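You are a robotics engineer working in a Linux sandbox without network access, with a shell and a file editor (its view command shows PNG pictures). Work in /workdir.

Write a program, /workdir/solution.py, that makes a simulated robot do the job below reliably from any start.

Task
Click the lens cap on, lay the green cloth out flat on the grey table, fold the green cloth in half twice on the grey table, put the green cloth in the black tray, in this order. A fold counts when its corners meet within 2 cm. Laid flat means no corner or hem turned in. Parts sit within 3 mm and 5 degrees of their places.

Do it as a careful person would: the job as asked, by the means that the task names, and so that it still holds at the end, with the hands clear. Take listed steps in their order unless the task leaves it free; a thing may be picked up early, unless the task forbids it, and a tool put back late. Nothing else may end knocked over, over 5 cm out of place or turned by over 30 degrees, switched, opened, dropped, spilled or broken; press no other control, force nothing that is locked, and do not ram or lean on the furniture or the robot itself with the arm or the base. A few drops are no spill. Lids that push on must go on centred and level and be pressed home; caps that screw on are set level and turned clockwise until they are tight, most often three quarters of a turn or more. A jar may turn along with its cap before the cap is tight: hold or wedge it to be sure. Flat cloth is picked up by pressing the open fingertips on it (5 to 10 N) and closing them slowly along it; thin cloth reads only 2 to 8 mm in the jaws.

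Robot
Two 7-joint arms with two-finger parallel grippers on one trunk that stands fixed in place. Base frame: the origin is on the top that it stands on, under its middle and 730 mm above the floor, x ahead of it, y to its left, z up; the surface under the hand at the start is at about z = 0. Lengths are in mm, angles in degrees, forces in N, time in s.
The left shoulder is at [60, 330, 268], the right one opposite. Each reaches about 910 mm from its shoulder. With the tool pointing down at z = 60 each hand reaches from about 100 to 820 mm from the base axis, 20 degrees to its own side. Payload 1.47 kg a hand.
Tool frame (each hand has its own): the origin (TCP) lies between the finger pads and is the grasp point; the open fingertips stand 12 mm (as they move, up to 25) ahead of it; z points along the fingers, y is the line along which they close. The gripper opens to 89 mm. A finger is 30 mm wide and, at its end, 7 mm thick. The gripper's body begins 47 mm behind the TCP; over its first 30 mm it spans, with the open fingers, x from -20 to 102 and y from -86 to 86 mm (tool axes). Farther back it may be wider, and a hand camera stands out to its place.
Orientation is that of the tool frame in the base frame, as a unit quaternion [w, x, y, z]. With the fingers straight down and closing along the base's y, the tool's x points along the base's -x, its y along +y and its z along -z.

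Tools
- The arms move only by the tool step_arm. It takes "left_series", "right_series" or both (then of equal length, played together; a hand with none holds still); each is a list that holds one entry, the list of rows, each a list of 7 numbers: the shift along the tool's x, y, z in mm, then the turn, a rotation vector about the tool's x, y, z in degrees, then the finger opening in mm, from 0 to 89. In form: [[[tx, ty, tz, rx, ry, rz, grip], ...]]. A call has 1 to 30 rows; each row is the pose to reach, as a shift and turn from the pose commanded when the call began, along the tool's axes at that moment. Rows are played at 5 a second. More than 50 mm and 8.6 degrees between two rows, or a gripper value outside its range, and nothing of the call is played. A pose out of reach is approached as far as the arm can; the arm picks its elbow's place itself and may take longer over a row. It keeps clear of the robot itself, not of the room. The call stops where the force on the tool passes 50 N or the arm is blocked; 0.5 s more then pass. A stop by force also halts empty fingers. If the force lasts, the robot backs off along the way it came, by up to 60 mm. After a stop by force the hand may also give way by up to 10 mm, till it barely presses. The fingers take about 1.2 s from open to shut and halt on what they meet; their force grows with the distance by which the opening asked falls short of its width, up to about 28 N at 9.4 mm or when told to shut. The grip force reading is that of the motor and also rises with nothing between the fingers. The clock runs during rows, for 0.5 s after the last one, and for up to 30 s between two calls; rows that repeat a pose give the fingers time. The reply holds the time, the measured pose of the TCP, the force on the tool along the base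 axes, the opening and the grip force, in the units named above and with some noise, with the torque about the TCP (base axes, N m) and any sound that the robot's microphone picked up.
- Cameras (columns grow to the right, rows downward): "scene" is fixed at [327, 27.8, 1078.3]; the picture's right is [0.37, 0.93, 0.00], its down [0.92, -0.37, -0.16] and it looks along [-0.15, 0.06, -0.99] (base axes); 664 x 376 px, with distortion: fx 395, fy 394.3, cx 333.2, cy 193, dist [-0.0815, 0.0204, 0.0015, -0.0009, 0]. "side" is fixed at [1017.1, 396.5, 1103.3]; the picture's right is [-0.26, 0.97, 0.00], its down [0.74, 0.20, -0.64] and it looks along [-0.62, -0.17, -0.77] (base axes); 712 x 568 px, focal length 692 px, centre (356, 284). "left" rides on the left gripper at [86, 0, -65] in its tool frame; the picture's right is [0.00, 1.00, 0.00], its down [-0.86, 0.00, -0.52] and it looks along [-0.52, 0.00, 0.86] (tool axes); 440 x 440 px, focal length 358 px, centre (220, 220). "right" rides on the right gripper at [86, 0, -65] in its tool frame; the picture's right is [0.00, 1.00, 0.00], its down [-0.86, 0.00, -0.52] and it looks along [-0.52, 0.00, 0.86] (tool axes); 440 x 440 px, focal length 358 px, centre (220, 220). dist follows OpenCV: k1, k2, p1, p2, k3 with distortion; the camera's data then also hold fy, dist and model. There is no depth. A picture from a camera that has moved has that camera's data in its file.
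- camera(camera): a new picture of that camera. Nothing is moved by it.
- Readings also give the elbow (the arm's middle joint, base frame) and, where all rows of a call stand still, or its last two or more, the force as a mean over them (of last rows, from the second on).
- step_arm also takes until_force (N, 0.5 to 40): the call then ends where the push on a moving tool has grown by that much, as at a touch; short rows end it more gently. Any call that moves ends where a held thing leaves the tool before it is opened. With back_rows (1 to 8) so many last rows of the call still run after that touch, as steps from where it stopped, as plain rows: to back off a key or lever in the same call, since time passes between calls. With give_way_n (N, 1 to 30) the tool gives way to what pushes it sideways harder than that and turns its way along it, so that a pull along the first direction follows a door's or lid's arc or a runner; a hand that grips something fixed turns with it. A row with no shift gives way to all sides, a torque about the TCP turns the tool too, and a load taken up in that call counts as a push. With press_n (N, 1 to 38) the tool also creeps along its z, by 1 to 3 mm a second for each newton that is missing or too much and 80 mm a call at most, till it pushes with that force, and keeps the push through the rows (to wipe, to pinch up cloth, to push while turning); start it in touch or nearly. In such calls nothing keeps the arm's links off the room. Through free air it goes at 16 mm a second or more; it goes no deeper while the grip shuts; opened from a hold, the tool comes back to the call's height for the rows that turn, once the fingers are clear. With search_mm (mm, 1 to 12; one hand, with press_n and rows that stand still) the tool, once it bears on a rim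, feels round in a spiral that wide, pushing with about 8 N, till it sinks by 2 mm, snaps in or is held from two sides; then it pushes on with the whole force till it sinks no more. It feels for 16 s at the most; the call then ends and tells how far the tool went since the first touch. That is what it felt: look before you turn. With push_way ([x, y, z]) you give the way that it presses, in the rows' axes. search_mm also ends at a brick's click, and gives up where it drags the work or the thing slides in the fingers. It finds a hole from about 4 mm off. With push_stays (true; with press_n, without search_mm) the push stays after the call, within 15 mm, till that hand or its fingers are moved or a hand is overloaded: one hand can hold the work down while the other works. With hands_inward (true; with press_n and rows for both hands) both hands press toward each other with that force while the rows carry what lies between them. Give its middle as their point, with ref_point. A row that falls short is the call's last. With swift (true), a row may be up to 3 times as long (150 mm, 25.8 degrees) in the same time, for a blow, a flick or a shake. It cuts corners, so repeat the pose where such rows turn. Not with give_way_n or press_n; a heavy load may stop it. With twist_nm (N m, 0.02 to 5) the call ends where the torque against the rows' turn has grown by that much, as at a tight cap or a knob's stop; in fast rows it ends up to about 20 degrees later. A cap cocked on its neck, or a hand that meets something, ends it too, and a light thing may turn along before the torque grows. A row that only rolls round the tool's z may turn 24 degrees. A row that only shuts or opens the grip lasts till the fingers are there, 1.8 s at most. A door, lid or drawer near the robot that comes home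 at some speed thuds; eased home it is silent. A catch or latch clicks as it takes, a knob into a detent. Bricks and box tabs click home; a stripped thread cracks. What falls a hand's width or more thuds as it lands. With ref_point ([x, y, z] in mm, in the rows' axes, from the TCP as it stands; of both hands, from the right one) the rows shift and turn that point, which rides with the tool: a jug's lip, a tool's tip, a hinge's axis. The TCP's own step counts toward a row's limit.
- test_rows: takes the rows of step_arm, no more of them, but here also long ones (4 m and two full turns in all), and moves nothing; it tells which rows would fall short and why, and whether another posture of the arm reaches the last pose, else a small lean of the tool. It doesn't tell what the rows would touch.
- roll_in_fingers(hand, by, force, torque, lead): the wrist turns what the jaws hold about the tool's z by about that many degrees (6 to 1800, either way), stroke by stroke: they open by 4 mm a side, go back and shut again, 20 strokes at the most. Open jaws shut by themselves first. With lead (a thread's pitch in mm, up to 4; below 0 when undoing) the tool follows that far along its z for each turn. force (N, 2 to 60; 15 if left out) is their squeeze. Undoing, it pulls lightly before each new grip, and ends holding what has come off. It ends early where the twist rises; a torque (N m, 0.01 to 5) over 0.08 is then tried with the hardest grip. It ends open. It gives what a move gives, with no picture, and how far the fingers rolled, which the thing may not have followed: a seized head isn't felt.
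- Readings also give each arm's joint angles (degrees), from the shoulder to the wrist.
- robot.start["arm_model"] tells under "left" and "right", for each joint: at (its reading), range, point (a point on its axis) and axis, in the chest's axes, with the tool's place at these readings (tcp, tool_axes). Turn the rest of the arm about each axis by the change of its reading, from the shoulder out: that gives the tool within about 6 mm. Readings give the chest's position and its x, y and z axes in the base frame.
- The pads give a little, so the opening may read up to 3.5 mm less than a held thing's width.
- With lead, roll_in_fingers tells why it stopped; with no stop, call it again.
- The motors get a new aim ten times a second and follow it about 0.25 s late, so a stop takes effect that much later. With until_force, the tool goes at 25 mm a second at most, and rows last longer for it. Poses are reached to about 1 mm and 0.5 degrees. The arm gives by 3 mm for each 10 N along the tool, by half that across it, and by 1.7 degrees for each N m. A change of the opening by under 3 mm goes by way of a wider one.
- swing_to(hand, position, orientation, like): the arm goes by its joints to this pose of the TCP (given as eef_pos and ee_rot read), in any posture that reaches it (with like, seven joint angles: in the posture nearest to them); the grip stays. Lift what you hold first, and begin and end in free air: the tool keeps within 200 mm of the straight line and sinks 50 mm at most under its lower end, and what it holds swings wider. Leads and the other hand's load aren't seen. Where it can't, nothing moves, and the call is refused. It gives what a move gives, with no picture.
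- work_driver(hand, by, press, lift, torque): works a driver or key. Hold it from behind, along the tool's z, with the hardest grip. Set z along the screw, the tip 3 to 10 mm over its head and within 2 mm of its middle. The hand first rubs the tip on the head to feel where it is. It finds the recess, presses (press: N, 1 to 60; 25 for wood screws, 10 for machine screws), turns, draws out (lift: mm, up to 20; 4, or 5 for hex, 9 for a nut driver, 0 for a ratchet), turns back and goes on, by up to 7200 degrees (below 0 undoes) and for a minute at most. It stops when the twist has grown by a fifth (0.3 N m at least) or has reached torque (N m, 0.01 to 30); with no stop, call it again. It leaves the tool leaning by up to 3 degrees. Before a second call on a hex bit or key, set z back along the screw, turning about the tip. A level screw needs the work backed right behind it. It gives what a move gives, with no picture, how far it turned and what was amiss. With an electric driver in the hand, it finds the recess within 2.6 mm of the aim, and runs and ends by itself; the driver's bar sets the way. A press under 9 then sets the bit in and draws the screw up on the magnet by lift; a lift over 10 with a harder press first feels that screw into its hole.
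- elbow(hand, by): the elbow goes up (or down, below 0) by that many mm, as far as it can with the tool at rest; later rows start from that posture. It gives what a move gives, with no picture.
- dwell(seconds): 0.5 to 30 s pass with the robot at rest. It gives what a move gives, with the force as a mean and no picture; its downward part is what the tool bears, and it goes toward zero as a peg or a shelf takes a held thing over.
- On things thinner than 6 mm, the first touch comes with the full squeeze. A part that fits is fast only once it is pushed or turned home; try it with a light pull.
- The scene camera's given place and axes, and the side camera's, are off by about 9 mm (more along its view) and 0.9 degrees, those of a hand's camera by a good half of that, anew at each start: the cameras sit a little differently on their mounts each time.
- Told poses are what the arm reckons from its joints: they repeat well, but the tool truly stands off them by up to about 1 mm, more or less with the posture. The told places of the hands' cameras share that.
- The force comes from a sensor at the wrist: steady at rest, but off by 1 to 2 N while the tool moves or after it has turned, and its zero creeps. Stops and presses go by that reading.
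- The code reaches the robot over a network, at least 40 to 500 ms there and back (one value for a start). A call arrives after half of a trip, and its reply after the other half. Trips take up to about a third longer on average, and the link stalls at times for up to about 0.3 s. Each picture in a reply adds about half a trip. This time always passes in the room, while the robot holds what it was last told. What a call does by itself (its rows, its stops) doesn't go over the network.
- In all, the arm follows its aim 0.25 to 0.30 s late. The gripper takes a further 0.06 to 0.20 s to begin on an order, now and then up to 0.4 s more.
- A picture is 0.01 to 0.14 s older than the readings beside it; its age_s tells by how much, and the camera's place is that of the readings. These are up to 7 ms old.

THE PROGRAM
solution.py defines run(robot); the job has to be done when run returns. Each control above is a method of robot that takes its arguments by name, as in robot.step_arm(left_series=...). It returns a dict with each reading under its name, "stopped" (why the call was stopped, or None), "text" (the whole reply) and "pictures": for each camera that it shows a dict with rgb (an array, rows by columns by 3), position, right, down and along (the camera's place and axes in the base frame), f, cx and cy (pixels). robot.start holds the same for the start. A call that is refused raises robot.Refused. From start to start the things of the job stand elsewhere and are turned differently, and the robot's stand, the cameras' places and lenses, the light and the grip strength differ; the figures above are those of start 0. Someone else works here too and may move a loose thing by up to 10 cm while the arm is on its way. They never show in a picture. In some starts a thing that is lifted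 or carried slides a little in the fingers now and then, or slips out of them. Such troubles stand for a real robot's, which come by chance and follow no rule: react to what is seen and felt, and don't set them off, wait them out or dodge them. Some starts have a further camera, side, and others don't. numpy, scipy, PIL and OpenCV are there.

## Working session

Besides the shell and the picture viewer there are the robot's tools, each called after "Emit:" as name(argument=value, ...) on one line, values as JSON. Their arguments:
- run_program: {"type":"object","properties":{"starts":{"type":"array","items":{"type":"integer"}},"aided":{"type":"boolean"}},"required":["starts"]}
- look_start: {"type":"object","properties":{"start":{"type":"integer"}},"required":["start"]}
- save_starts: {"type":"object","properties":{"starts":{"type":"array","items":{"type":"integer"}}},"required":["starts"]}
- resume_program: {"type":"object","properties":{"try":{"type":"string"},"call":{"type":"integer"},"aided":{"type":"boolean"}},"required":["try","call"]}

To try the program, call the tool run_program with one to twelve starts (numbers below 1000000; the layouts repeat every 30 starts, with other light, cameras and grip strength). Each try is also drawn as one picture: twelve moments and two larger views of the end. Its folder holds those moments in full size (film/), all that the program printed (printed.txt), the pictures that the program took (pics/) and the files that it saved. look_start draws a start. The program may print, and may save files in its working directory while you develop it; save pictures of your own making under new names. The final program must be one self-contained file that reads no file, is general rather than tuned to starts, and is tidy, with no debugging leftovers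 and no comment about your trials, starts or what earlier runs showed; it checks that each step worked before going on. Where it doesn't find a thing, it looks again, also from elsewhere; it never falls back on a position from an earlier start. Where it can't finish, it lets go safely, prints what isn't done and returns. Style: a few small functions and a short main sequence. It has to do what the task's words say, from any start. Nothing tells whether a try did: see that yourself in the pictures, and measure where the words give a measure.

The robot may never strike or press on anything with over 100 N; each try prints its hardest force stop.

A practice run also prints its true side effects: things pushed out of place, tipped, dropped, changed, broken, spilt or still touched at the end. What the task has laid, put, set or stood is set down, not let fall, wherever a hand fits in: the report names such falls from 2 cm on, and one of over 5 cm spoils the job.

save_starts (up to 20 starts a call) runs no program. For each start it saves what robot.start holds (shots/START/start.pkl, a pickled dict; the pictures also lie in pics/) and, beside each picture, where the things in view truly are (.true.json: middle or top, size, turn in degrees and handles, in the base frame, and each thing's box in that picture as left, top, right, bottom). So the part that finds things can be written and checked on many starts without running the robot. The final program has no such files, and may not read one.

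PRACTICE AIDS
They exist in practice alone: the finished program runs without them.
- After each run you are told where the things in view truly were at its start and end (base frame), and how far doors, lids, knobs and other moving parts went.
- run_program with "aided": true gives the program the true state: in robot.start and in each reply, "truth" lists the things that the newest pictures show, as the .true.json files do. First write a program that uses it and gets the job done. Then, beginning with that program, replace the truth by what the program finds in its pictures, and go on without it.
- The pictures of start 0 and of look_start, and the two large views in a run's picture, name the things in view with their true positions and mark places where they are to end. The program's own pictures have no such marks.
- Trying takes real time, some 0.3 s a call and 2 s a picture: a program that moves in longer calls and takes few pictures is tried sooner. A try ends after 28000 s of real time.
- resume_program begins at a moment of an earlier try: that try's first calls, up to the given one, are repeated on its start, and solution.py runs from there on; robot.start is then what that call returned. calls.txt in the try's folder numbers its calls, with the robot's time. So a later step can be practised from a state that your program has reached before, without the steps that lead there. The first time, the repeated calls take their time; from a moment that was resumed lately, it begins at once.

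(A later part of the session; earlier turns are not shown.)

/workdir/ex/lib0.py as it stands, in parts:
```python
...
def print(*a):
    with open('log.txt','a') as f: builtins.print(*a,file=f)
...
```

View /workdir/v/a.png

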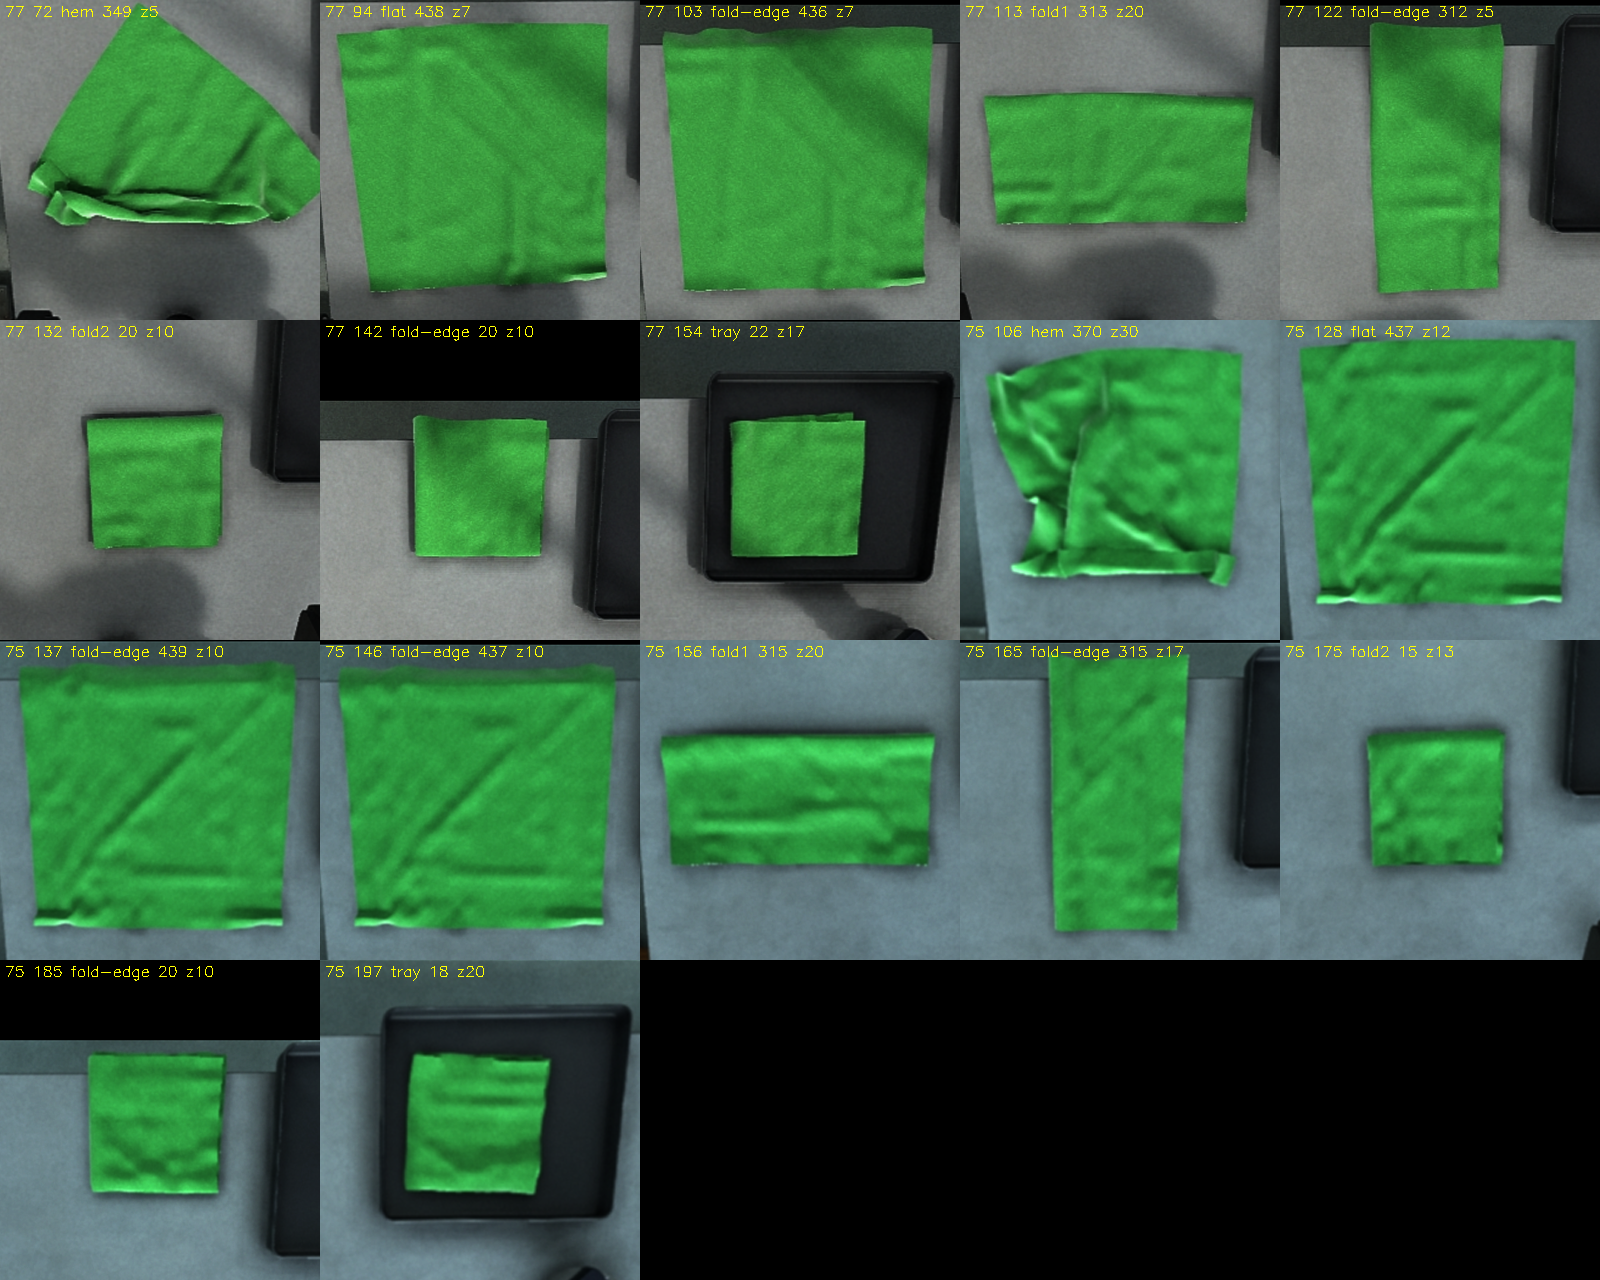

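```bash
cd /workdir; cat > f2.py <<'P'
import sys,glob,re,numpy as np
print('start edge | farEstErr(R) nearEstErr(R) Bz | A moved | b-hand B-hand | b-A B-A | clampFz landFz')
for run in sys.argv[1:]:
  for d in sorted(glob.glob(f'runs/{run}_*')):
    L=open(d+'/log.txt').read().split('\n'); prev=None
    for i,l in enumerate(L):
        if l.startswith('# table'): edge=float(l.split()[3])
        if l.startswith('# edge'): e=eval(re.search(r'\[\[.*\]\]',l)[0])
        if l.startswith('# fold '):
            f=[float(v) for v in re.findall(r'-?\d+\.?\d*',l)]
            g=lambda s:[eval(x) for x in re.search(r'right (\[.*?\]) F (\[.*?\])',s).groups()]
            cl=g(next(x for x in L[i::-1] if ' right [' in x)); ld=g(next(x for x in L[i:] if ' right [' in x))
        m=re.match(r'CLOTH \d+ \S+ (\S+).*\| \((\[\[.*\]\])',l)
        if not m: continue
        c=np.array(eval(m[2]),float)
        if m[1]=='fold2':
            o=np.argsort(prev[:,1]); B,b=sorted(o[:2],key=lambda i:prev[i,2]); F=o[2:]
            far=f[1]-np.tan(np.radians(f[2]))*f[4]/2
            print(f"{d[5:]:13s}{edge:5.0f} | {far-prev[F,1].mean():4.0f} {edge-24+e[0][1]-prev[b,1]:4.0f} {prev[B,2]:4.0f} | {(c-prev)[F,1].mean():4.0f} | {c[b,1]-ld[0][1]:4.0f} {c[B,1]-ld[0][1]:4.0f} | {c[b,1]-c[F,1].mean():4.0f} {c[B,1]-c[F,1].mean():4.0f} | {cl[1][2]:5.1f} {ld[1][2]:5.1f}")
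        prev=c
P
python3 f2.py 034 039 040
```

```text
start edge | farEstErr(R) nearEstErr(R) Bz | A moved | b-hand B-hand | b-A B-A | clampFz landFz
034_start54   -325 |    0    1   -1 |    4 |   23   20 |   -0   -4 |   0.5   0.2
034_start55   -322 |    2   -1   -4 |    2 |   22   21 |   -0   -2 |  -0.2   0.2
034_start56   -329 |   -2   -2   -4 |    2 |   25   18 |    2   -5 |   0.3   1.0
034_start57   -324 |    6   -0   -4 |   13 |   41   36 |   13    8 |  -0.4   0.5
034_start59   -326 |   -1   -2    2 |    1 |   25   22 |    2   -0 |   1.9   0.9
034_start60   -326 |   -1   -2   -6 |   22 |   42   38 |   -2   -6 |   0.5  -0.5
034_start63   -324 |    0   -1   -8 |    6 |   26   19 |    4   -4 |  -0.3   4.8
034_start72   -325 |    2   -0   -2 |   10 |   35   26 |    8   -1 |   3.5   7.0
034_start82   -325 |    0   -4  -11 |    1 |   22   21 |    1    0 |   1.1   0.7
039_start103  -325 |    1   -2   -2 |    2 |   24   24 |    4    4 |   0.5   0.0
039_start61   -328 |    0   -6  -12 |   12 |   31   23 |   -1   -9 |  -0.2   2.5
039_start62   -322 |    1   -2   -7 |    6 |   33   29 |    6    2 |   1.0   3.6
039_start62   -322 |    1    6    7 |   24 |   54   31 |    9  -14 |   3.0   6.7
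039_start65   -325 |    4    2  -12 |   28 |   55   31 |   12  -12 |   4.6   4.6
039_start66   -325 |    2   -2   -5 |   32 |   54   42 |    2  -10 |   1.0   2.4
039_start67   -326 |    2    1   -3 |   -2 |   24   18 |    8    2 |   1.3   2.1
039_start74   -327 |   -2   -2   11 |    6 |   23   19 |   -4   -8 |   2.8   0.7
039_start78   -325 |   -1   -1   -1 |    4 |   23   23 |   -2   -2 |   0.3   2.2
039_start84   -327 |    1   -2   -5 |    4 |   25   25 |   -1   -1 |   0.2   0.5
039_start87   -324 |    0    2   -4 |    3 |   24   22 |    0   -0 |  -0.6   0.2
039_start88   -324 |    3   -2   -6 |    5 |   23   20 |    0   -2 |   0.3   0.5
039_start89   -322 |    2   -6   -4 |   15 |   30   34 |   -5   -2 |   0.2   0.3
040_start64   -323 |    4   -0   11 |    4 |   28   25 |    3    0 |  -0.6  -0.3
040_start68   -324 |    1    2   -2 |    0 |   23   32 |   -2    7 |   0.6   0.3
040_start69   -326 |   -1   -1   -1 |   -4 |   26   23 |    4    1 |   0.3   0.5
040_start70   -325 |   -1   -2   -3 |    1 |   33   24 |    5   -4 |   0.7   0.3
040_start71   -327 |    1   -2    9 |   -3 |   27   27 |    6    6 |   1.0   0.5
040_start75   -323 |    3    2    1 |    3 |   31   26 |    6    1 |   0.7   0.6
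040_start76   -321 |    4    1   -3 |    3 |   31   29 |    5    3 |   2.0   0.1
040_start77   -323 |    1    5  -12 |   -6 |   34   30 |   16   12 |   3.7   1.5
040_start79   -322 |    3    2    8 |    2 |   27   22 |    4   -2 |   0.1   0.0
040_start83   -325 |    2   -1   -6 |   -0 |   28   27 |    3    2 |   3.0   0.8
```

```bash
cd /workdir && cat mk.sh && wc -l src/* && cat src/f_main.py && cat old/src7/f_main.py && cat src/dev.py
```

```text
#!/usr/bin/env bash
# mk.sh "ROUNDS=9; ..."  : practice build
cat src/[a-f]_*.py src/dev.py > solution.py
echo >> solution.py; echo "ROUNDS=9; TRIES=1; PEEKS=True; CLOTH_TOO=True; TMAX=480" >> solution.py; echo "$1" >> solution.py
python3 -c "import solution"
  214 src/a_rig.py
  232 src/b_see.py
  144 src/c_room.py
  161 src/d_cap.py
   71 src/dev.py
  424 src/e_cloth.py
   44 src/f_main.py
 1290 total
# ---------------------------------------------------------------- the job

def persist(tries, step, rig, *arguments, recover=None):
    """Do a step, and after a setback do it again."""
    for remaining in range(tries - 1, -1, -1):
        try:
            return step(rig, *arguments)
        except Setback as setback:
            if not remaining:
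                raise
            print("Trying again:", setback)
            if recover:
                recover(rig, *arguments)


def fold_and_put_away(rig, room):
    put_in_tray(rig, room, fold_twice(rig, room, spread_cloth(rig, room)))


def let_go(rig):
    """Lower what the hands hold until it rests, open them and lift them clear."""
    for hand in filter(rig.holds, HANDS):
        rig.go(hand, Pose(at(rig.place(hand), 30)), until_force=5)
        rig.go(hand, Pose(grip=rig.gap(hand) + 25))
    rig.rise(170)


def attempt(tries, step, rig, *arguments, undone, recover=None):
    """Persist in a step; if it fails for good, let go, tell what is left undone and give None."""
    try:
        return persist(tries, step, rig, *arguments, recover=recover) or True
    except Setback as setback:
        print(f"Gave up, as {setback}. Not done: {undone}.")
        let_go(rig)
        return None


def run(robot):
    rig = Rig(robot)
    cloth_work = "laying out, folding and putting away the cloth"
    room = attempt(3, explore, rig, undone="capping the lens; " + cloth_work)
    if room and attempt(8, cap_lens, rig, room, undone="capping the lens; " + cloth_work):
        attempt(TRIES, fold_and_put_away, rig, room, recover=set_down, undone=cloth_work)
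        attempt(3, return_tray, rig, room, recover=set_down, undone="sliding the tray back")
# ---------------------------------------------------------------- the job

def persist(tries, step, rig, *arguments, recover=None):
    """Do a step, and after a setback do it again."""
    for remaining in range(tries - 1, -1, -1):
        try:
            return step(rig, *arguments)
        except Setback as setback:
            if not remaining:
                raise
            print("Trying again:", setback)
            if recover:
                recover(rig, *arguments)


def fold_and_put_away(rig, room):
    put_in_tray(rig, room, fold_twice(rig, room, spread_cloth(rig, room)))


def let_go(rig):
    """Lower what the hands hold until it rests, open them and lift them clear."""
    for hand in filter(rig.holds, HANDS):
        rig.go(hand, Pose(at(rig.place(hand), 30)), until_force=5)
        rig.go(hand, Pose(grip=rig.gap(hand) + 25))
    rig.rise(170)


def run(robot):
    rig = Rig(robot)
    to_do = ["click the cap on", "spread the cloth, fold it and put it in the tray", "slide the tray back"]
    try:
        room = persist(3, explore, rig)
        persist(8, cap_lens, rig, room)
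        to_do.pop(0)
        persist(TRIES, fold_and_put_away, rig, room, recover=set_down)
        to_do.pop(0)
        persist(3, return_tray, rig, room, recover=set_down)
    except Setback as setback:
        print(f"Gave up, as {setback}. Not done: {'; '.join(to_do)}.")
        let_go(rig)

# ======== practice wrapper
import builtins, pickle, time, traceback
def LOG(*a):
    with open('log.txt','a') as f: builtins.print('#',*a,file=f)
def _w(s):
    with open('log.txt','a') as f: f.write(s+'\n')
print=LOG
_F=Rotation.from_euler('z',-45,degrees=True)
class Spy:
    def __init__(s,r):
        s.r=r; s.start=r.start; s.Refused=r.Refused; s.T={}; s.n=0; s.t0=time.time(); s.see(r.start); s.pic=None
        global SPY; SPY=s
    def see(s,rep):
        for x in rep.get('truth') or []: s.T[x['name']]=x
    def own(s):
        t=s.T.get('green cloth')
        return (_F.apply(t['own_corners']).round().astype(int).tolist(),t['lies_open'],t['top_z']) if t else None
    def __getattr__(s,name):
        def f(**kw):
            try: rep=getattr(s.r,name)(**kw)
            except s.r.Refused as e:
                _w(f'REFUSED {name} {e}'); raise
            s.n+=1; s.see(rep)
            opt={k:v for k,v in kw.items() if not k.endswith('series') and k not in('position','orientation','like','push_way')}
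            hs=[h for h in HANDS if h+'_series' in kw or kw.get('hand')==h]
            if name=='camera':
                s.pic=rep['pictures'][kw['camera']]; _w(f"{s.n} cam {kw['camera']}")
                p=dict(s.pic); p['rgb']=cv2.imencode('.png',np.asarray(p['rgb']))[1]
                pickle.dump((p,dict(s.T),{k:v for k,v in s.last.items() if k not in('pictures','truth','text')}),open(f"p{s.n:03d}_{kw['camera']}.pkl",'wb'))
            elif name!='test_rows':
                s.last=rep
                for h in hs: _w(f"{s.n} [{time.time()-s.t0:.0f}s t={rep['t']}] {h} {_F.apply(rep[h+'_eef_pos']).round(1).tolist()} F {_F.apply(rep[h+'_wrist_force']).round(1).tolist()} T {_F.apply(rep[h+'_ft_torque']).round(2).tolist()} gap {rep[h+'_finger_gap']} {rep[h+'_finger_force']} q {np.round(rep[h+'_joint angles']).astype(int).tolist()} E {_F.apply(rep[h+'_elbow']).round().astype(int).tolist()} {opt or ''}")
            e=[l for l in rep['text'].split('\n') if not l.startswith(('left_','right_','chest','t:','left joints allow','right joints allow','taken','stops so far','hardest press'))]
            if e: _w(f'{s.n}  >> '+' | '.join(e).replace("the force on the tool changed by as much as was asked; the commanded pose now lies on the row's line, as far along as the tool got","felt"))
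            return rep
        return f
def DEBUG(cloth,hold,tag):
    o=SPY.own()
    im=np.nan_to_num(cloth.image)[...,::-1].astype(np.uint8).copy()
    P=lambda p: tuple(np.round(np.array(p[:2])-cloth.origin).astype(int).tolist())
    if hold:
        for h,p in hold.poses(0).items():
            c=(p.place+p.turn.apply([0,0,TIP]))[:2]
            A=axes(bearing(p.turn.apply([1,0,0])))
            for k in(-hold.opening/2-3,hold.opening/2+3): cv2.line(im,P(c+(-15,k)@A),P(c+(15,k)@A),(255,0,0) if h==LEFT else (0,0,255),3)
    d=''
    if o:
        for c in o[0]: cv2.circle(im,P(c),6,(0,255,255),1)
        c=np.array(o[0],float)
        if tag.startswith(('fold','tray')): d=np.sort([length(c[i]-c[j]) for i in range(4) for j in range(i)]).round().astype(int).tolist()
    im=im[::-1][100:620].copy()
    cv2.putText(im,f'{SPY.n} {tag} {cloth.spread:.2f}',(60,im.shape[0]-12),0,1.2,(0,255,255),2)
    cv2.imwrite(f'd{SPY.n:03d}.jpg',im)
    _w(f'CLOTH {SPY.n} t={SPY.last["t"]:.0f} {tag} sp {cloth.spread:.2f} | {o} {d}')
def PEEK(rig,tag,hands=0):
    if SPY.T and PEEKS:
        rig.call('camera',camera='side' if 'side' in SPY.start['pictures'] else 'scene'); c=np.array(SPY.own()[0]); _w(f'PEEK {SPY.n} {tag} {SPY.own()} max {length(c[:,None]-c).max():.0f}')
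        for h in HANDS if hands else ():
            p=rig.call('camera',camera=h)['pictures'][h]
            cv2.imwrite(f'c{SPY.n:03d}_{tag}_{h[0]}.png',np.asarray(p['rgb'])[...,::-1])
BIAS=lambda:0
def CHECK(ok,why):
    if not ok: LOG('CHECK FAILS',why)
_run=run
def run(robot):
    global VARIANT,NIP
    s=Spy(robot); s.last=robot.start; VARIANT=int(abs(robot.start['right_eef_pos'][2])*10)
    try: _run(s)
    except Exception: LOG('CRASH',traceback.format_exc())
```

```bash
cd /workdir && cat src/a_rig.py src/b_see.py
```

```text
"""Cap the lens, then spread the green cloth, fold it twice and put it in the tray.

The tray takes up the part of the table that both hands reach, so it is slid aside for the
work on the cloth and slid back at the end. Everything is seen with the left hand's camera.

Places are in the table frame: the base frame turned about z until x runs along the table's
long edge, toward the end with the tray. Lengths are in mm, angles in degrees.
"""
from collections import namedtuple
from itertools import chain, combinations, permutations

import cv2
import numpy as np
from scipy import ndimage, optimize
from scipy.spatial.transform import Rotation, Slerp

LEFT, RIGHT = HANDS = ("left", "right")
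SIDE = {LEFT: 1, RIGHT: -1}
OPEN, SHUT = 89.0, 0.0
TIP = 24.5                                      # shut fingertips ahead of the TCP
CAMERA_PLACE = np.array([86.0, 0.0, -65.0])     # in the tool frame
MOUNT_PLAY = np.array([4, 4, 8, 0.4, 0.4, 0.4])  # usual shift and turn of the camera on its mount
OVERHEAD = 600.0                                # height of the camera for an overview
REACH = 705.0                                   # from the shoulder, with the tool upright
CLOTH = 312.0                                   # side of the square cloth
NIP = 32.0                                      # opening with which cloth is pinched up
FLAP = 24.0                                     # how far a hem juts over the table's edge to be gripped
SCOOP = 28.0                                    # lean of the fingers that go under it
TRAY, TRAY_HEIGHT, TRAY_FLOOR = np.array([274.0, 234.0]), 30.0, 4.0
CAP_PROFILE = ((26.5, 0), (27.5, 2), (27.5, 14), (26.5, 16))        # (radius, height)
LENS_RADIUS, LENS_HEIGHT = 28.0, 54.0
RING_RADIUS, RING_HEIGHT = 27.2, 46.0           # the bright ring round the lens
SEAT = 52.0                                     # height of the cap's rim when it is home
HOVER = 74.0                                    # and when it is carried

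Pose = namedtuple("Pose", "place turn grip", defaults=(None, None, None))


class Setback(Exception):
    """A step did not work out."""


def require(condition, otherwise):
    if not condition:
        raise Setback(otherwise)


# ---------------------------------------------------------------- geometry

def unit(angle):
    return np.array([np.cos(np.radians(angle)), np.sin(np.radians(angle))])


def axes(angle):
    return np.array([unit(angle), unit(angle + 90)])


def bearing(vector):
    return np.degrees(np.arctan2(vector[1], vector[0]))


def length(vectors):
    return np.linalg.norm(vectors, axis=-1)


def wrap(angle, period=360.0):
    return (angle + period / 2) % period - period / 2


def at(point, height):
    return np.array([point[0], point[1], height], float)


def grid(low, high, height=0.0, pitch=1.0):
    """Points of a level plane, as an array indexed [y, x]."""
    x, y = np.meshgrid(np.arange(low[0], high[0], pitch), np.arange(low[1], high[1], pitch))
    return np.stack([x, y, np.full(x.shape, height)], -1)


def circle(radius, angles):
    return np.c_[radius * unit(angles).T, np.zeros(len(angles))]


def outside(offsets, size, yaw=0.0):
    """How far offsets from a rectangle's middle lie outside it; below zero within it."""
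    beyond = abs(offsets @ axes(yaw).T) - np.divide(size, 2)
    return length(np.maximum(beyond, 0)) + np.minimum(beyond.max(-1), 0)


def aim(heading, lean=0.0):
    """Tool pointing down, its camera on the side `heading`, the fingers swung that way by `lean`."""
    return Rotation.from_euler("ZYX", [heading, -lean, 180], degrees=True)


def viewpoint(target, distance, heading, slant=0.0):
    """The pose that shows `target` clear of the fingers, the line of sight swung by `slant` to `heading`."""
    turn = aim(heading, 19 + slant)
    return Pose(target - aim(heading, slant).apply([0, 0, distance]) - turn.apply(CAMERA_PLACE), turn)


# ---------------------------------------------------------------- the robot

class Rig:
    """The robot and its newest readings, in the table frame."""

    def __init__(self, robot):
        self.robot = robot
        self.state = dict(robot.start)
        self.grip = {hand: min(OPEN, self.gap(hand)) for hand in HANDS}
        self.camera_error = np.zeros(6)         # shift and turn of the camera on its mount
        self.clicks = 0                         # heard so far
        self.use_frame(0.0)

    def use_frame(self, yaw):
        self.frame = Rotation.from_euler("z", -yaw, degrees=True)
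        self.ahead = wrap(-yaw)
        self.shoulder = {hand: self.frame.apply([60, SIDE[hand] * 330, 0])[:2] for hand in HANDS}
        self.rest = Pose(at(self.shoulder[RIGHT] + 330 * unit(self.ahead), 300), aim(self.ahead))

    def call(self, tool, **arguments):
        try:
            reply = getattr(self.robot, tool)(**arguments)
        except self.robot.Refused as refusal:
            raise Setback(f"{tool} was refused: {refusal}") from refusal
        self.state.update(reply)
        self.clicks += any("snap" in line for line in reply["text"].splitlines() if line.startswith("heard"))
        return reply

    def place(self, hand):
        return self.frame.apply(self.state[hand + "_eef_pos"])

    def turn(self, hand):
        return self.frame * Rotation.from_quat(np.roll(self.state[hand + "_ee_rot"], -1))

    def gap(self, hand):
        return self.state[hand + "_finger_gap"]

    def load(self, hand):
        return -self.state[hand + "_wrist_force"][2]

    def holds(self, hand):
        return self.gap(hand) > (1.0 if self.grip[hand] == SHUT else self.grip[hand] + 8)

    def facing(self, point, hand=LEFT):
        return self.ahead + wrap(bearing(point[:2] - self.shoulder[hand]) - self.ahead)

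    def view(self, picture):
        return View(picture, self.frame, self.camera_error)

    def look(self):
        return self.view(self.call("camera", camera=LEFT)["pictures"][LEFT])

    def series(self, waypoints):
        """The rows for waypoints, each of which gives a Pose by hand."""
        series = {}
        for hand in waypoints[0]:
            place, back = self.place(hand), self.turn(hand).inv()
            series[hand + "_series"] = [[
                np.r_[back.apply(pose.place - place), (back * pose.turn).as_rotvec(degrees=True),
                      np.clip(pose.grip, SHUT, OPEN)].tolist() for pose in (poses[hand] for poses in waypoints)]]
        return series

    def sample(self, waypoints, step, least):
        """Cut the ways between waypoints into steps. What a Pose leaves out stays as it was."""
        last = {hand: Pose(self.place(hand), self.turn(hand), self.grip[hand]) for hand in waypoints[0]}
        for poses in waypoints:
            goal = {hand: Pose(*(old if new is None else new for old, new in zip(last[hand], poses[hand])))
                    for hand in poses}
            shift = {hand: goal[hand].place - last[hand].place for hand in poses}
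            spin = {hand: (last[hand].turn.inv() * goal[hand].turn).as_rotvec() for hand in poses}
            count = np.ceil(max(max(least, length(shift[hand]) / step, np.degrees(length(spin[hand])) / 7.8)
                                for hand in poses))
            for t in np.arange(1, count + 1) / count:
                yield {hand: Pose(last[hand].place + t * shift[hand],
                                  last[hand].turn * Rotation.from_rotvec(t * spin[hand]),
                                  (1 - t) * last[hand].grip + t * goal[hand].grip) for hand in poses}
            last = goal

    def move(self, *waypoints, step=45.0, least=1, **options):
        """Take the hands through the waypoints together; tells whether they arrived."""
        while True:
            steps = list(self.sample(waypoints, step, least))
            steps, waypoints, step, least = steps[:30], steps[30:], 49.0, 1
            stopped = self.call("step_arm", **self.series(steps), **options)["stopped"]
            self.grip.update({hand: pose.grip for hand, pose in steps[-1].items()})
            if stopped or not waypoints:
                return not stopped and all(length(self.place(hand) - pose.place) < 8
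                                           for hand, pose in steps[-1].items())

    def go(self, hand, *poses, **options):
        return self.move(*({hand: pose} for pose in poses), **options)

    def can_go(self, hand, *poses):
        return "fall short" not in self.call("test_rows", **self.series([{hand: pose} for pose in poses]))["text"]

    def rise(self, height=130.0, hands=HANDS):
        for _ in range(3):
            if low := {hand: Pose(at(self.place(hand), height)) for hand in hands if self.place(hand)[2] < height - 8}:
                self.move(low)

    def swing(self, hand, pose):
        """Go to a pose in free air, if possible by the joints, ending elbow up with the wrist mid-range."""
        back = self.frame.inv()
        facing = self.facing(pose.place, hand) - self.ahead
        if length(self.place(hand) - pose.place) < 3:
            return
        try:
            self.call("swing_to", hand=hand, position=back.apply(pose.place).tolist(),
                      orientation=np.roll((back * pose.turn).as_quat(), 1).tolist(),
                      like=[float(-SIDE[hand] * facing), -20.0, 0.0, 120.0, 0.0, 80.0, 0.0])
        except Setback:
            require(self.go(hand, pose), f"the {hand} hand is held up")


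# ---------------------------------------------------------------- pictures

class View:
    """A picture with its geometry, put right by the error of the camera's mount."""

    def __init__(self, picture, frame, error):
        self.picture = picture
        self.rgb = np.asarray(picture["rgb"], np.float32)
        told = frame.apply([picture[key] for key in ("right", "down", "along")])
        self.place = frame.apply(picture["position"]) + error[:3] @ told
        self.axes = Rotation.from_rotvec(error[3:], degrees=True).as_matrix() @ told

    def project(self, points):
        local = (points - self.place) @ self.axes.T
        centre = np.array([self.picture["cx"], self.picture["cy"]]) - 0.5
        return centre + self.picture["f"] * local[..., :2] / np.maximum(local[..., 2:], 1.0)

    def colours(self, points):
        """The colours seen at a 2-d array of points; NaN outside the picture."""
        pixels = self.project(points).astype(np.float32)
        return cv2.remap(self.rgb, pixels[..., 0], pixels[..., 1], cv2.INTER_LINEAR, borderValue=(np.nan,) * 3)

    def shades(self, points):
        """Log brightness at a 2-d array of points; NaN where the cloth hides them."""
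        rgb = self.colours(points)
        return np.where(is_green(rgb), np.nan, np.log(rgb.mean(-1) + 15))


def is_green(rgb):
    red, green, blue = np.moveaxis(rgb, -1, 0)
    return (green > 1.3 * red + 3) & (green > 1.2 * blue + 3)


def largest_outline(mask):
    outlines, _ = cv2.findContours(mask.astype(np.uint8), cv2.RETR_EXTERNAL, cv2.CHAIN_APPROX_NONE)
    return max(outlines, key=cv2.contourArea)[:, 0] if outlines else None


def find_cap(view, near, within, free=np.eye(3)[:2], arc=180):
    """The middle of the red cap's lower rim, sought along the ways `free`; None if it is not that near.

    The silhouette is used as far as `arc` to both sides of its top, which is the near side of the rim.
    """
    red, green, blue = np.moveaxis(cv2.GaussianBlur(view.rgb, (0, 0), 0.7), -1, 0)
    excess = red - np.maximum(green, blue)
    labels, _ = ndimage.label((excess > 0.36 * red + 4) & (green < 1.3 * blue + 12)
                              & (excess > 0.3 * ndimage.maximum_filter(excess, 31)))
    within_edge = excess > np.maximum(0.42 * ndimage.maximum_filter(excess, 11), 7)
    shell = np.concatenate([circle(radius, np.arange(0, 360, 4)) + (0, 0, z) for radius, z in CAP_PROFILE])
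    ways = unit(np.linspace(-arc, arc, 25) - 90)
    area = cv2.contourArea(cv2.convexHull(view.project(near + shell).astype(np.float32)))
    for label in 1 + np.flatnonzero(np.bincount(labels.ravel())[1:] > 0.3 * area):
        mask = ndimage.binary_dilation(labels == label, iterations=3) & within_edge
        extent = (largest_outline(mask) @ ways).max(0) + 0.3
        fit = optimize.least_squares(lambda shift: (view.project(near + shift @ free + shell) @ ways).max(0) - extent,
                                     np.zeros(len(free)), loss="soft_l1", f_scale=0.7)
        whole = mask[1:-1, 1:-1].sum() == mask.sum()
        find_cap.last = np.median(abs(fit.fun)).round(2), round(area ** 0.5)  # DEV
        if whole and np.median(abs(fit.fun)) < 0.9 + 0.006 * area ** 0.5 and length(fit.x) < within:
            return near + fit.x @ free
    return None


def find_lens(view, room):
    """The foot of the lens, by its dark front rim with the lighter table all round; None if it is not in view."""
    feet = grid(view.place[:2] - 400, view.place[:2] + 400, 0, 2)
    table, top = view.shades(feet), view.shades(feet + (0, 0, LENS_HEIGHT))

    def around(shade, radius):
        steps = np.round(circle(radius / 2, np.arange(0, 360, 15))).astype(int)
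        return np.array([np.roll(shade, (y, x), (0, 1)) for x, y, _ in steps])

    beside = np.fmax(around(table, LENS_RADIUS + 7), around(top, LENS_RADIUS + 7))
    score = np.sort(np.nan_to_num(beside - around(top, LENS_RADIUS - 3.5)), 0)[1:4].mean(0)
    score[(room.margin(feet) < 10) | (room.off_tray(feet[..., :2]) < 10) | (length(feet) < 110)] = 0
    foot = feet.reshape(-1, 3)[score.argmax()]
    LOG('lens', foot.round(), score.max().round(2), score[length(feet - foot) > 50].max().round(2))
    return foot if score.max() > 0.28 else None


def find_ring(view, near, within):
    """The middle of the bright ring round the lens, from close by; None if it is not that near."""
    arc = circle(RING_RADIUS, bearing(view.place[:2] - near[:2]) + np.linspace(-62, 62, 49))

    def contrast(middles):
        below, on, above = (view.shades(middles[:, None] + arc + (0, 0, z)) for z in (-3.5, 0, 3.5))
        return np.nan_to_num(on - np.maximum(below, above)).mean(1)

    def off_ring(middle, rays):
        return length(view.place + rays * (middle[2] - view.place[2]) / rays[:, 2:] - middle) - RING_RADIUS

    middles = grid(near[:2] - within, near[:2] + within, RING_HEIGHT).reshape(-1, 3)
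    middle = middles[np.argmax(contrast(middles))]
    across = np.outer(np.linspace(-4, 4, 41), (0, 0, 1))
    for _ in range(6):
        shade = np.nan_to_num(view.colours(middle + arc[:, None] + across).mean(-1))
        weight = np.maximum(shade - (shade.max(1) + shade.min(1))[:, None] / 2, 1e-6)
        crest = middle + arc + weight @ across / weight.sum(1)[:, None]
        middle = optimize.least_squares(off_ring, middle, args=(crest - view.place,), loss="cauchy", f_scale=0.3).x
    return middle if contrast(middle[None])[0] > 0.4 and abs(middle[2] - RING_HEIGHT) < 16 else None


def find_tray(view, near):
    """(x, y, yaw) of the dark rectangle of the tray's rim, which lies lengthwise on the table."""
    ends = np.array([(1, 1), (-1, 1), (-1, -1), (1, -1)])
    rim = np.concatenate([np.linspace(a, b, 20)[2:-2] for a, b in zip(ends, np.roll(ends, -1, 0))])

    def best_fit(middle, within, yaws, band):
        middles = grid(middle - within, middle + within, TRAY_HEIGHT, within / 20).reshape(-1, 1, 3)
        out, dark = (np.array([view.shades(middles + (rim * TRAY / 2 + step * np.trunc(rim)) @ axes(yaw) @ np.eye(2, 3))
                               for yaw in yaws]) for step in (band, -band))
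        scores = np.clip(np.nan_to_num(out - dark), -0.3, 1.2).mean(-1)
        row, column = np.unravel_index(scores.argmax(), scores.shape)
        return at(middles[column, 0], yaws[row]), scores.max()

    tray, _ = best_fit(near[:2], 200, np.arange(-42, 43, 6), 12)
    tray, score = best_fit(tray[:2], 40, tray[2] + np.arange(-8, 9), 3)
    LOG('tray', tray.round(1), round(score, 2))
    require(score > 0.2, "the tray is not in sight")
    return tray


def find_table(views, middle):
    """(yaw, y of the edge, x of the end) of the table's corner, which is greyer than the floor."""
    points = grid(middle - 340, middle + 340, 0, 3)
    points[..., :2] += np.random.default_rng(0).uniform(0, 3, points[..., :2].shape)
    rgb = np.array([view.colours(points) for view in views])
    tint = np.log(rgb + 5) @ (-0.5, 1, -0.5)
    usable = (rgb.mean(-1) > 0.45 * np.nanmedian(rgb)) & (abs(tint) < 0.2) & (length(points[..., :2] - middle) < 339)
    places = np.broadcast_to(points[..., :2], usable.shape + (2,))[usable] - middle
    tint = np.clip(tint[usable] - np.percentile(tint[usable], 30), 0, 0.06)
    angles, steps = np.arange(0, 360, 0.25), []
    for angle in angles:
        bins = (places @ unit(angle) + 340).astype(int)
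        profile = np.bincount(bins, tint, 680) / (np.bincount(bins, None, 680) + 18)
        steps.append(ndimage.gaussian_filter1d(profile, 3, order=1))
    best, offsets = np.max(steps, 1), np.argmax(steps, 1) - 339.5 + middle @ unit(angles)
    end = np.argmax(np.minimum(best, np.roll(best, 360)) + 0.5 * (best + np.roll(best, 360)))
    return angles[end], 4 - offsets[end - 360], offsets[end] - 5


class Cloth:
    """The cloth's outline on the table, as one overview shows it."""

    def __init__(self, view, height=2.0):
        self.origin, self.height = np.round(view.place[:2]) - 380, height
        image = view.colours(grid(self.origin, self.origin + 760, height))
        self.image = image  # DEV
        mask = ndimage.binary_opening(is_green(cv2.GaussianBlur(image, (0, 0), 0.8)))
        pixels = largest_outline(ndimage.binary_closing(mask, iterations=2))
        require(pixels is not None and cv2.contourArea(pixels) > 4000, "the cloth is not in sight")
        if cv2.contourArea(pixels, oriented=True) < 0:
            pixels = pixels[::-1].copy()
        self.mask = cv2.fillPoly(np.zeros(mask.shape, np.float32), [pixels], 1.0)
        self.outline = pixels + self.origin         # runs anticlockwise
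        self.middle = np.argwhere(self.mask).mean(0)[::-1] + self.origin
        self.spread = self.mask.sum() / CLOTH ** 2
        roughness = self.roughness(np.nan_to_num(np.log(image[..., 1] + 5)))
        bends = {int(np.argmin(length(pixels - bend))) for bend in cv2.approxPolyDP(pixels, 4, True)[:, 0]}
        # For each bend of the outline: how much it looks like one of the cloth's own corners, 0 to 1.
        self.bends = {k: self.squareness(k) / (1 + (roughness[pixels[k, 1], pixels[k, 0]] / 0.022) ** 2)
                      for k in bends}

    def roughness(self, shade):
        """How much the shading varies round each point, as it does over creases."""
        core = ndimage.binary_erosion(self.mask, iterations=4).astype(np.float32)

        def blur(values, sigma):
            return cv2.GaussianBlur(values * core, (0, 0), sigma) / (cv2.GaussianBlur(core, (0, 0), sigma) + 1e-6)

        return blur(np.hypot(*np.gradient(blur(shade, 2))), 22)

    def squareness(self, index):
        """1 where the outline makes a crisp right angle, falling to 0 for other shapes."""
        arms, misfit = np.roll(self.outline, -index, 0) - self.outline[index], 0.0
        for reach, usual, tolerance in ((14, 100, 24), (45, 94, 16), (70, 93, 35)):
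            far = arms[length(arms) >= min(reach, length(arms).max())]
            misfit += (((bearing(far[-1]) - bearing(far[0])) % 360 - usual) / tolerance) ** 2
        return np.exp(-misfit)

    def cover(self, points):
        return ndimage.map_coordinates(self.mask, np.moveaxis(points - self.origin, -1, 0)[::-1], order=1)

    def stretch(self, first, last):
        """The outline from one index on to another."""
        return np.roll(self.outline, -first, 0)[:(last - first) % len(self.outline) + 1]

    def quadrangle(self):
        """Corners of the four straight sides that fit the outline best, anticlockwise."""
        corners = cv2.boxPoints(cv2.minAreaRect(self.outline.astype(np.float32))).astype(float)
        for _ in range(3):
            sides = np.roll(corners, -1, 0) - corners
            offsets = self.outline[:, None] - corners
            share = (offsets * sides).sum(-1) / length(sides) ** 2
            nearest = np.argmin(length(offsets - np.clip(share, 0, 1)[..., None] * sides), 1)
            lines = []
            for k in range(4):
                points = self.outline[(nearest == k) & (abs(share[:, k] - 0.5) < 0.46)]
                if len(points) < 10:
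                    return corners
                dx, dy, x, y = cv2.fitLine(points.astype(np.float32), cv2.DIST_HUBER, 0, 0.01, 0.01).ravel()
                lines.append([dy, -dx, dx * y - dy * x])
            meets = np.cross(np.roll(lines, 1, 0), lines)
            if abs(meets[:, 2]).min() < 0.5:
                return corners
            corners = meets[:, :2] / meets[:, 2:]
        return corners

    def is_rectangle(self, short, long, slack):
        """Whether the outline is a rectangle with sides in those ranges, to within `slack`."""
        corners = self.quadrangle()
        sides = np.sort(length(np.roll(corners, -1, 0) - corners))
        cut_off = length(self.outline[:, None] - corners).min(0).max()
        stray = max(abs(cv2.pointPolygonTest(corners.astype(np.float32), point.tolist(), True))
                    for point in self.outline)
        LOG('rect', sides.round().astype(int).tolist(), round(cut_off), round(stray))
        return (short[0] < sides[0] and sides[1] < short[1] and long[0] < sides[2] and sides[3] < long[1]
                and max(cut_off, stray) < slack)

    def side(self, way):
        """The ends, anticlockwise, of the side that faces along `way`."""
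        corners = self.quadrangle()
        sides = corners - np.roll(corners, 1, 0)
        k = np.argmax(sides @ unit(way + 90) / length(sides))
        return corners[[k - 1, k]]

    def frame(self, way):
        """The middle of the side opposite the one that faces along `way`, and axes that point at that one."""
        origin = self.side(way + 180).mean(0)
        return origin, axes(bearing(self.side(way).mean(0) - origin))
```

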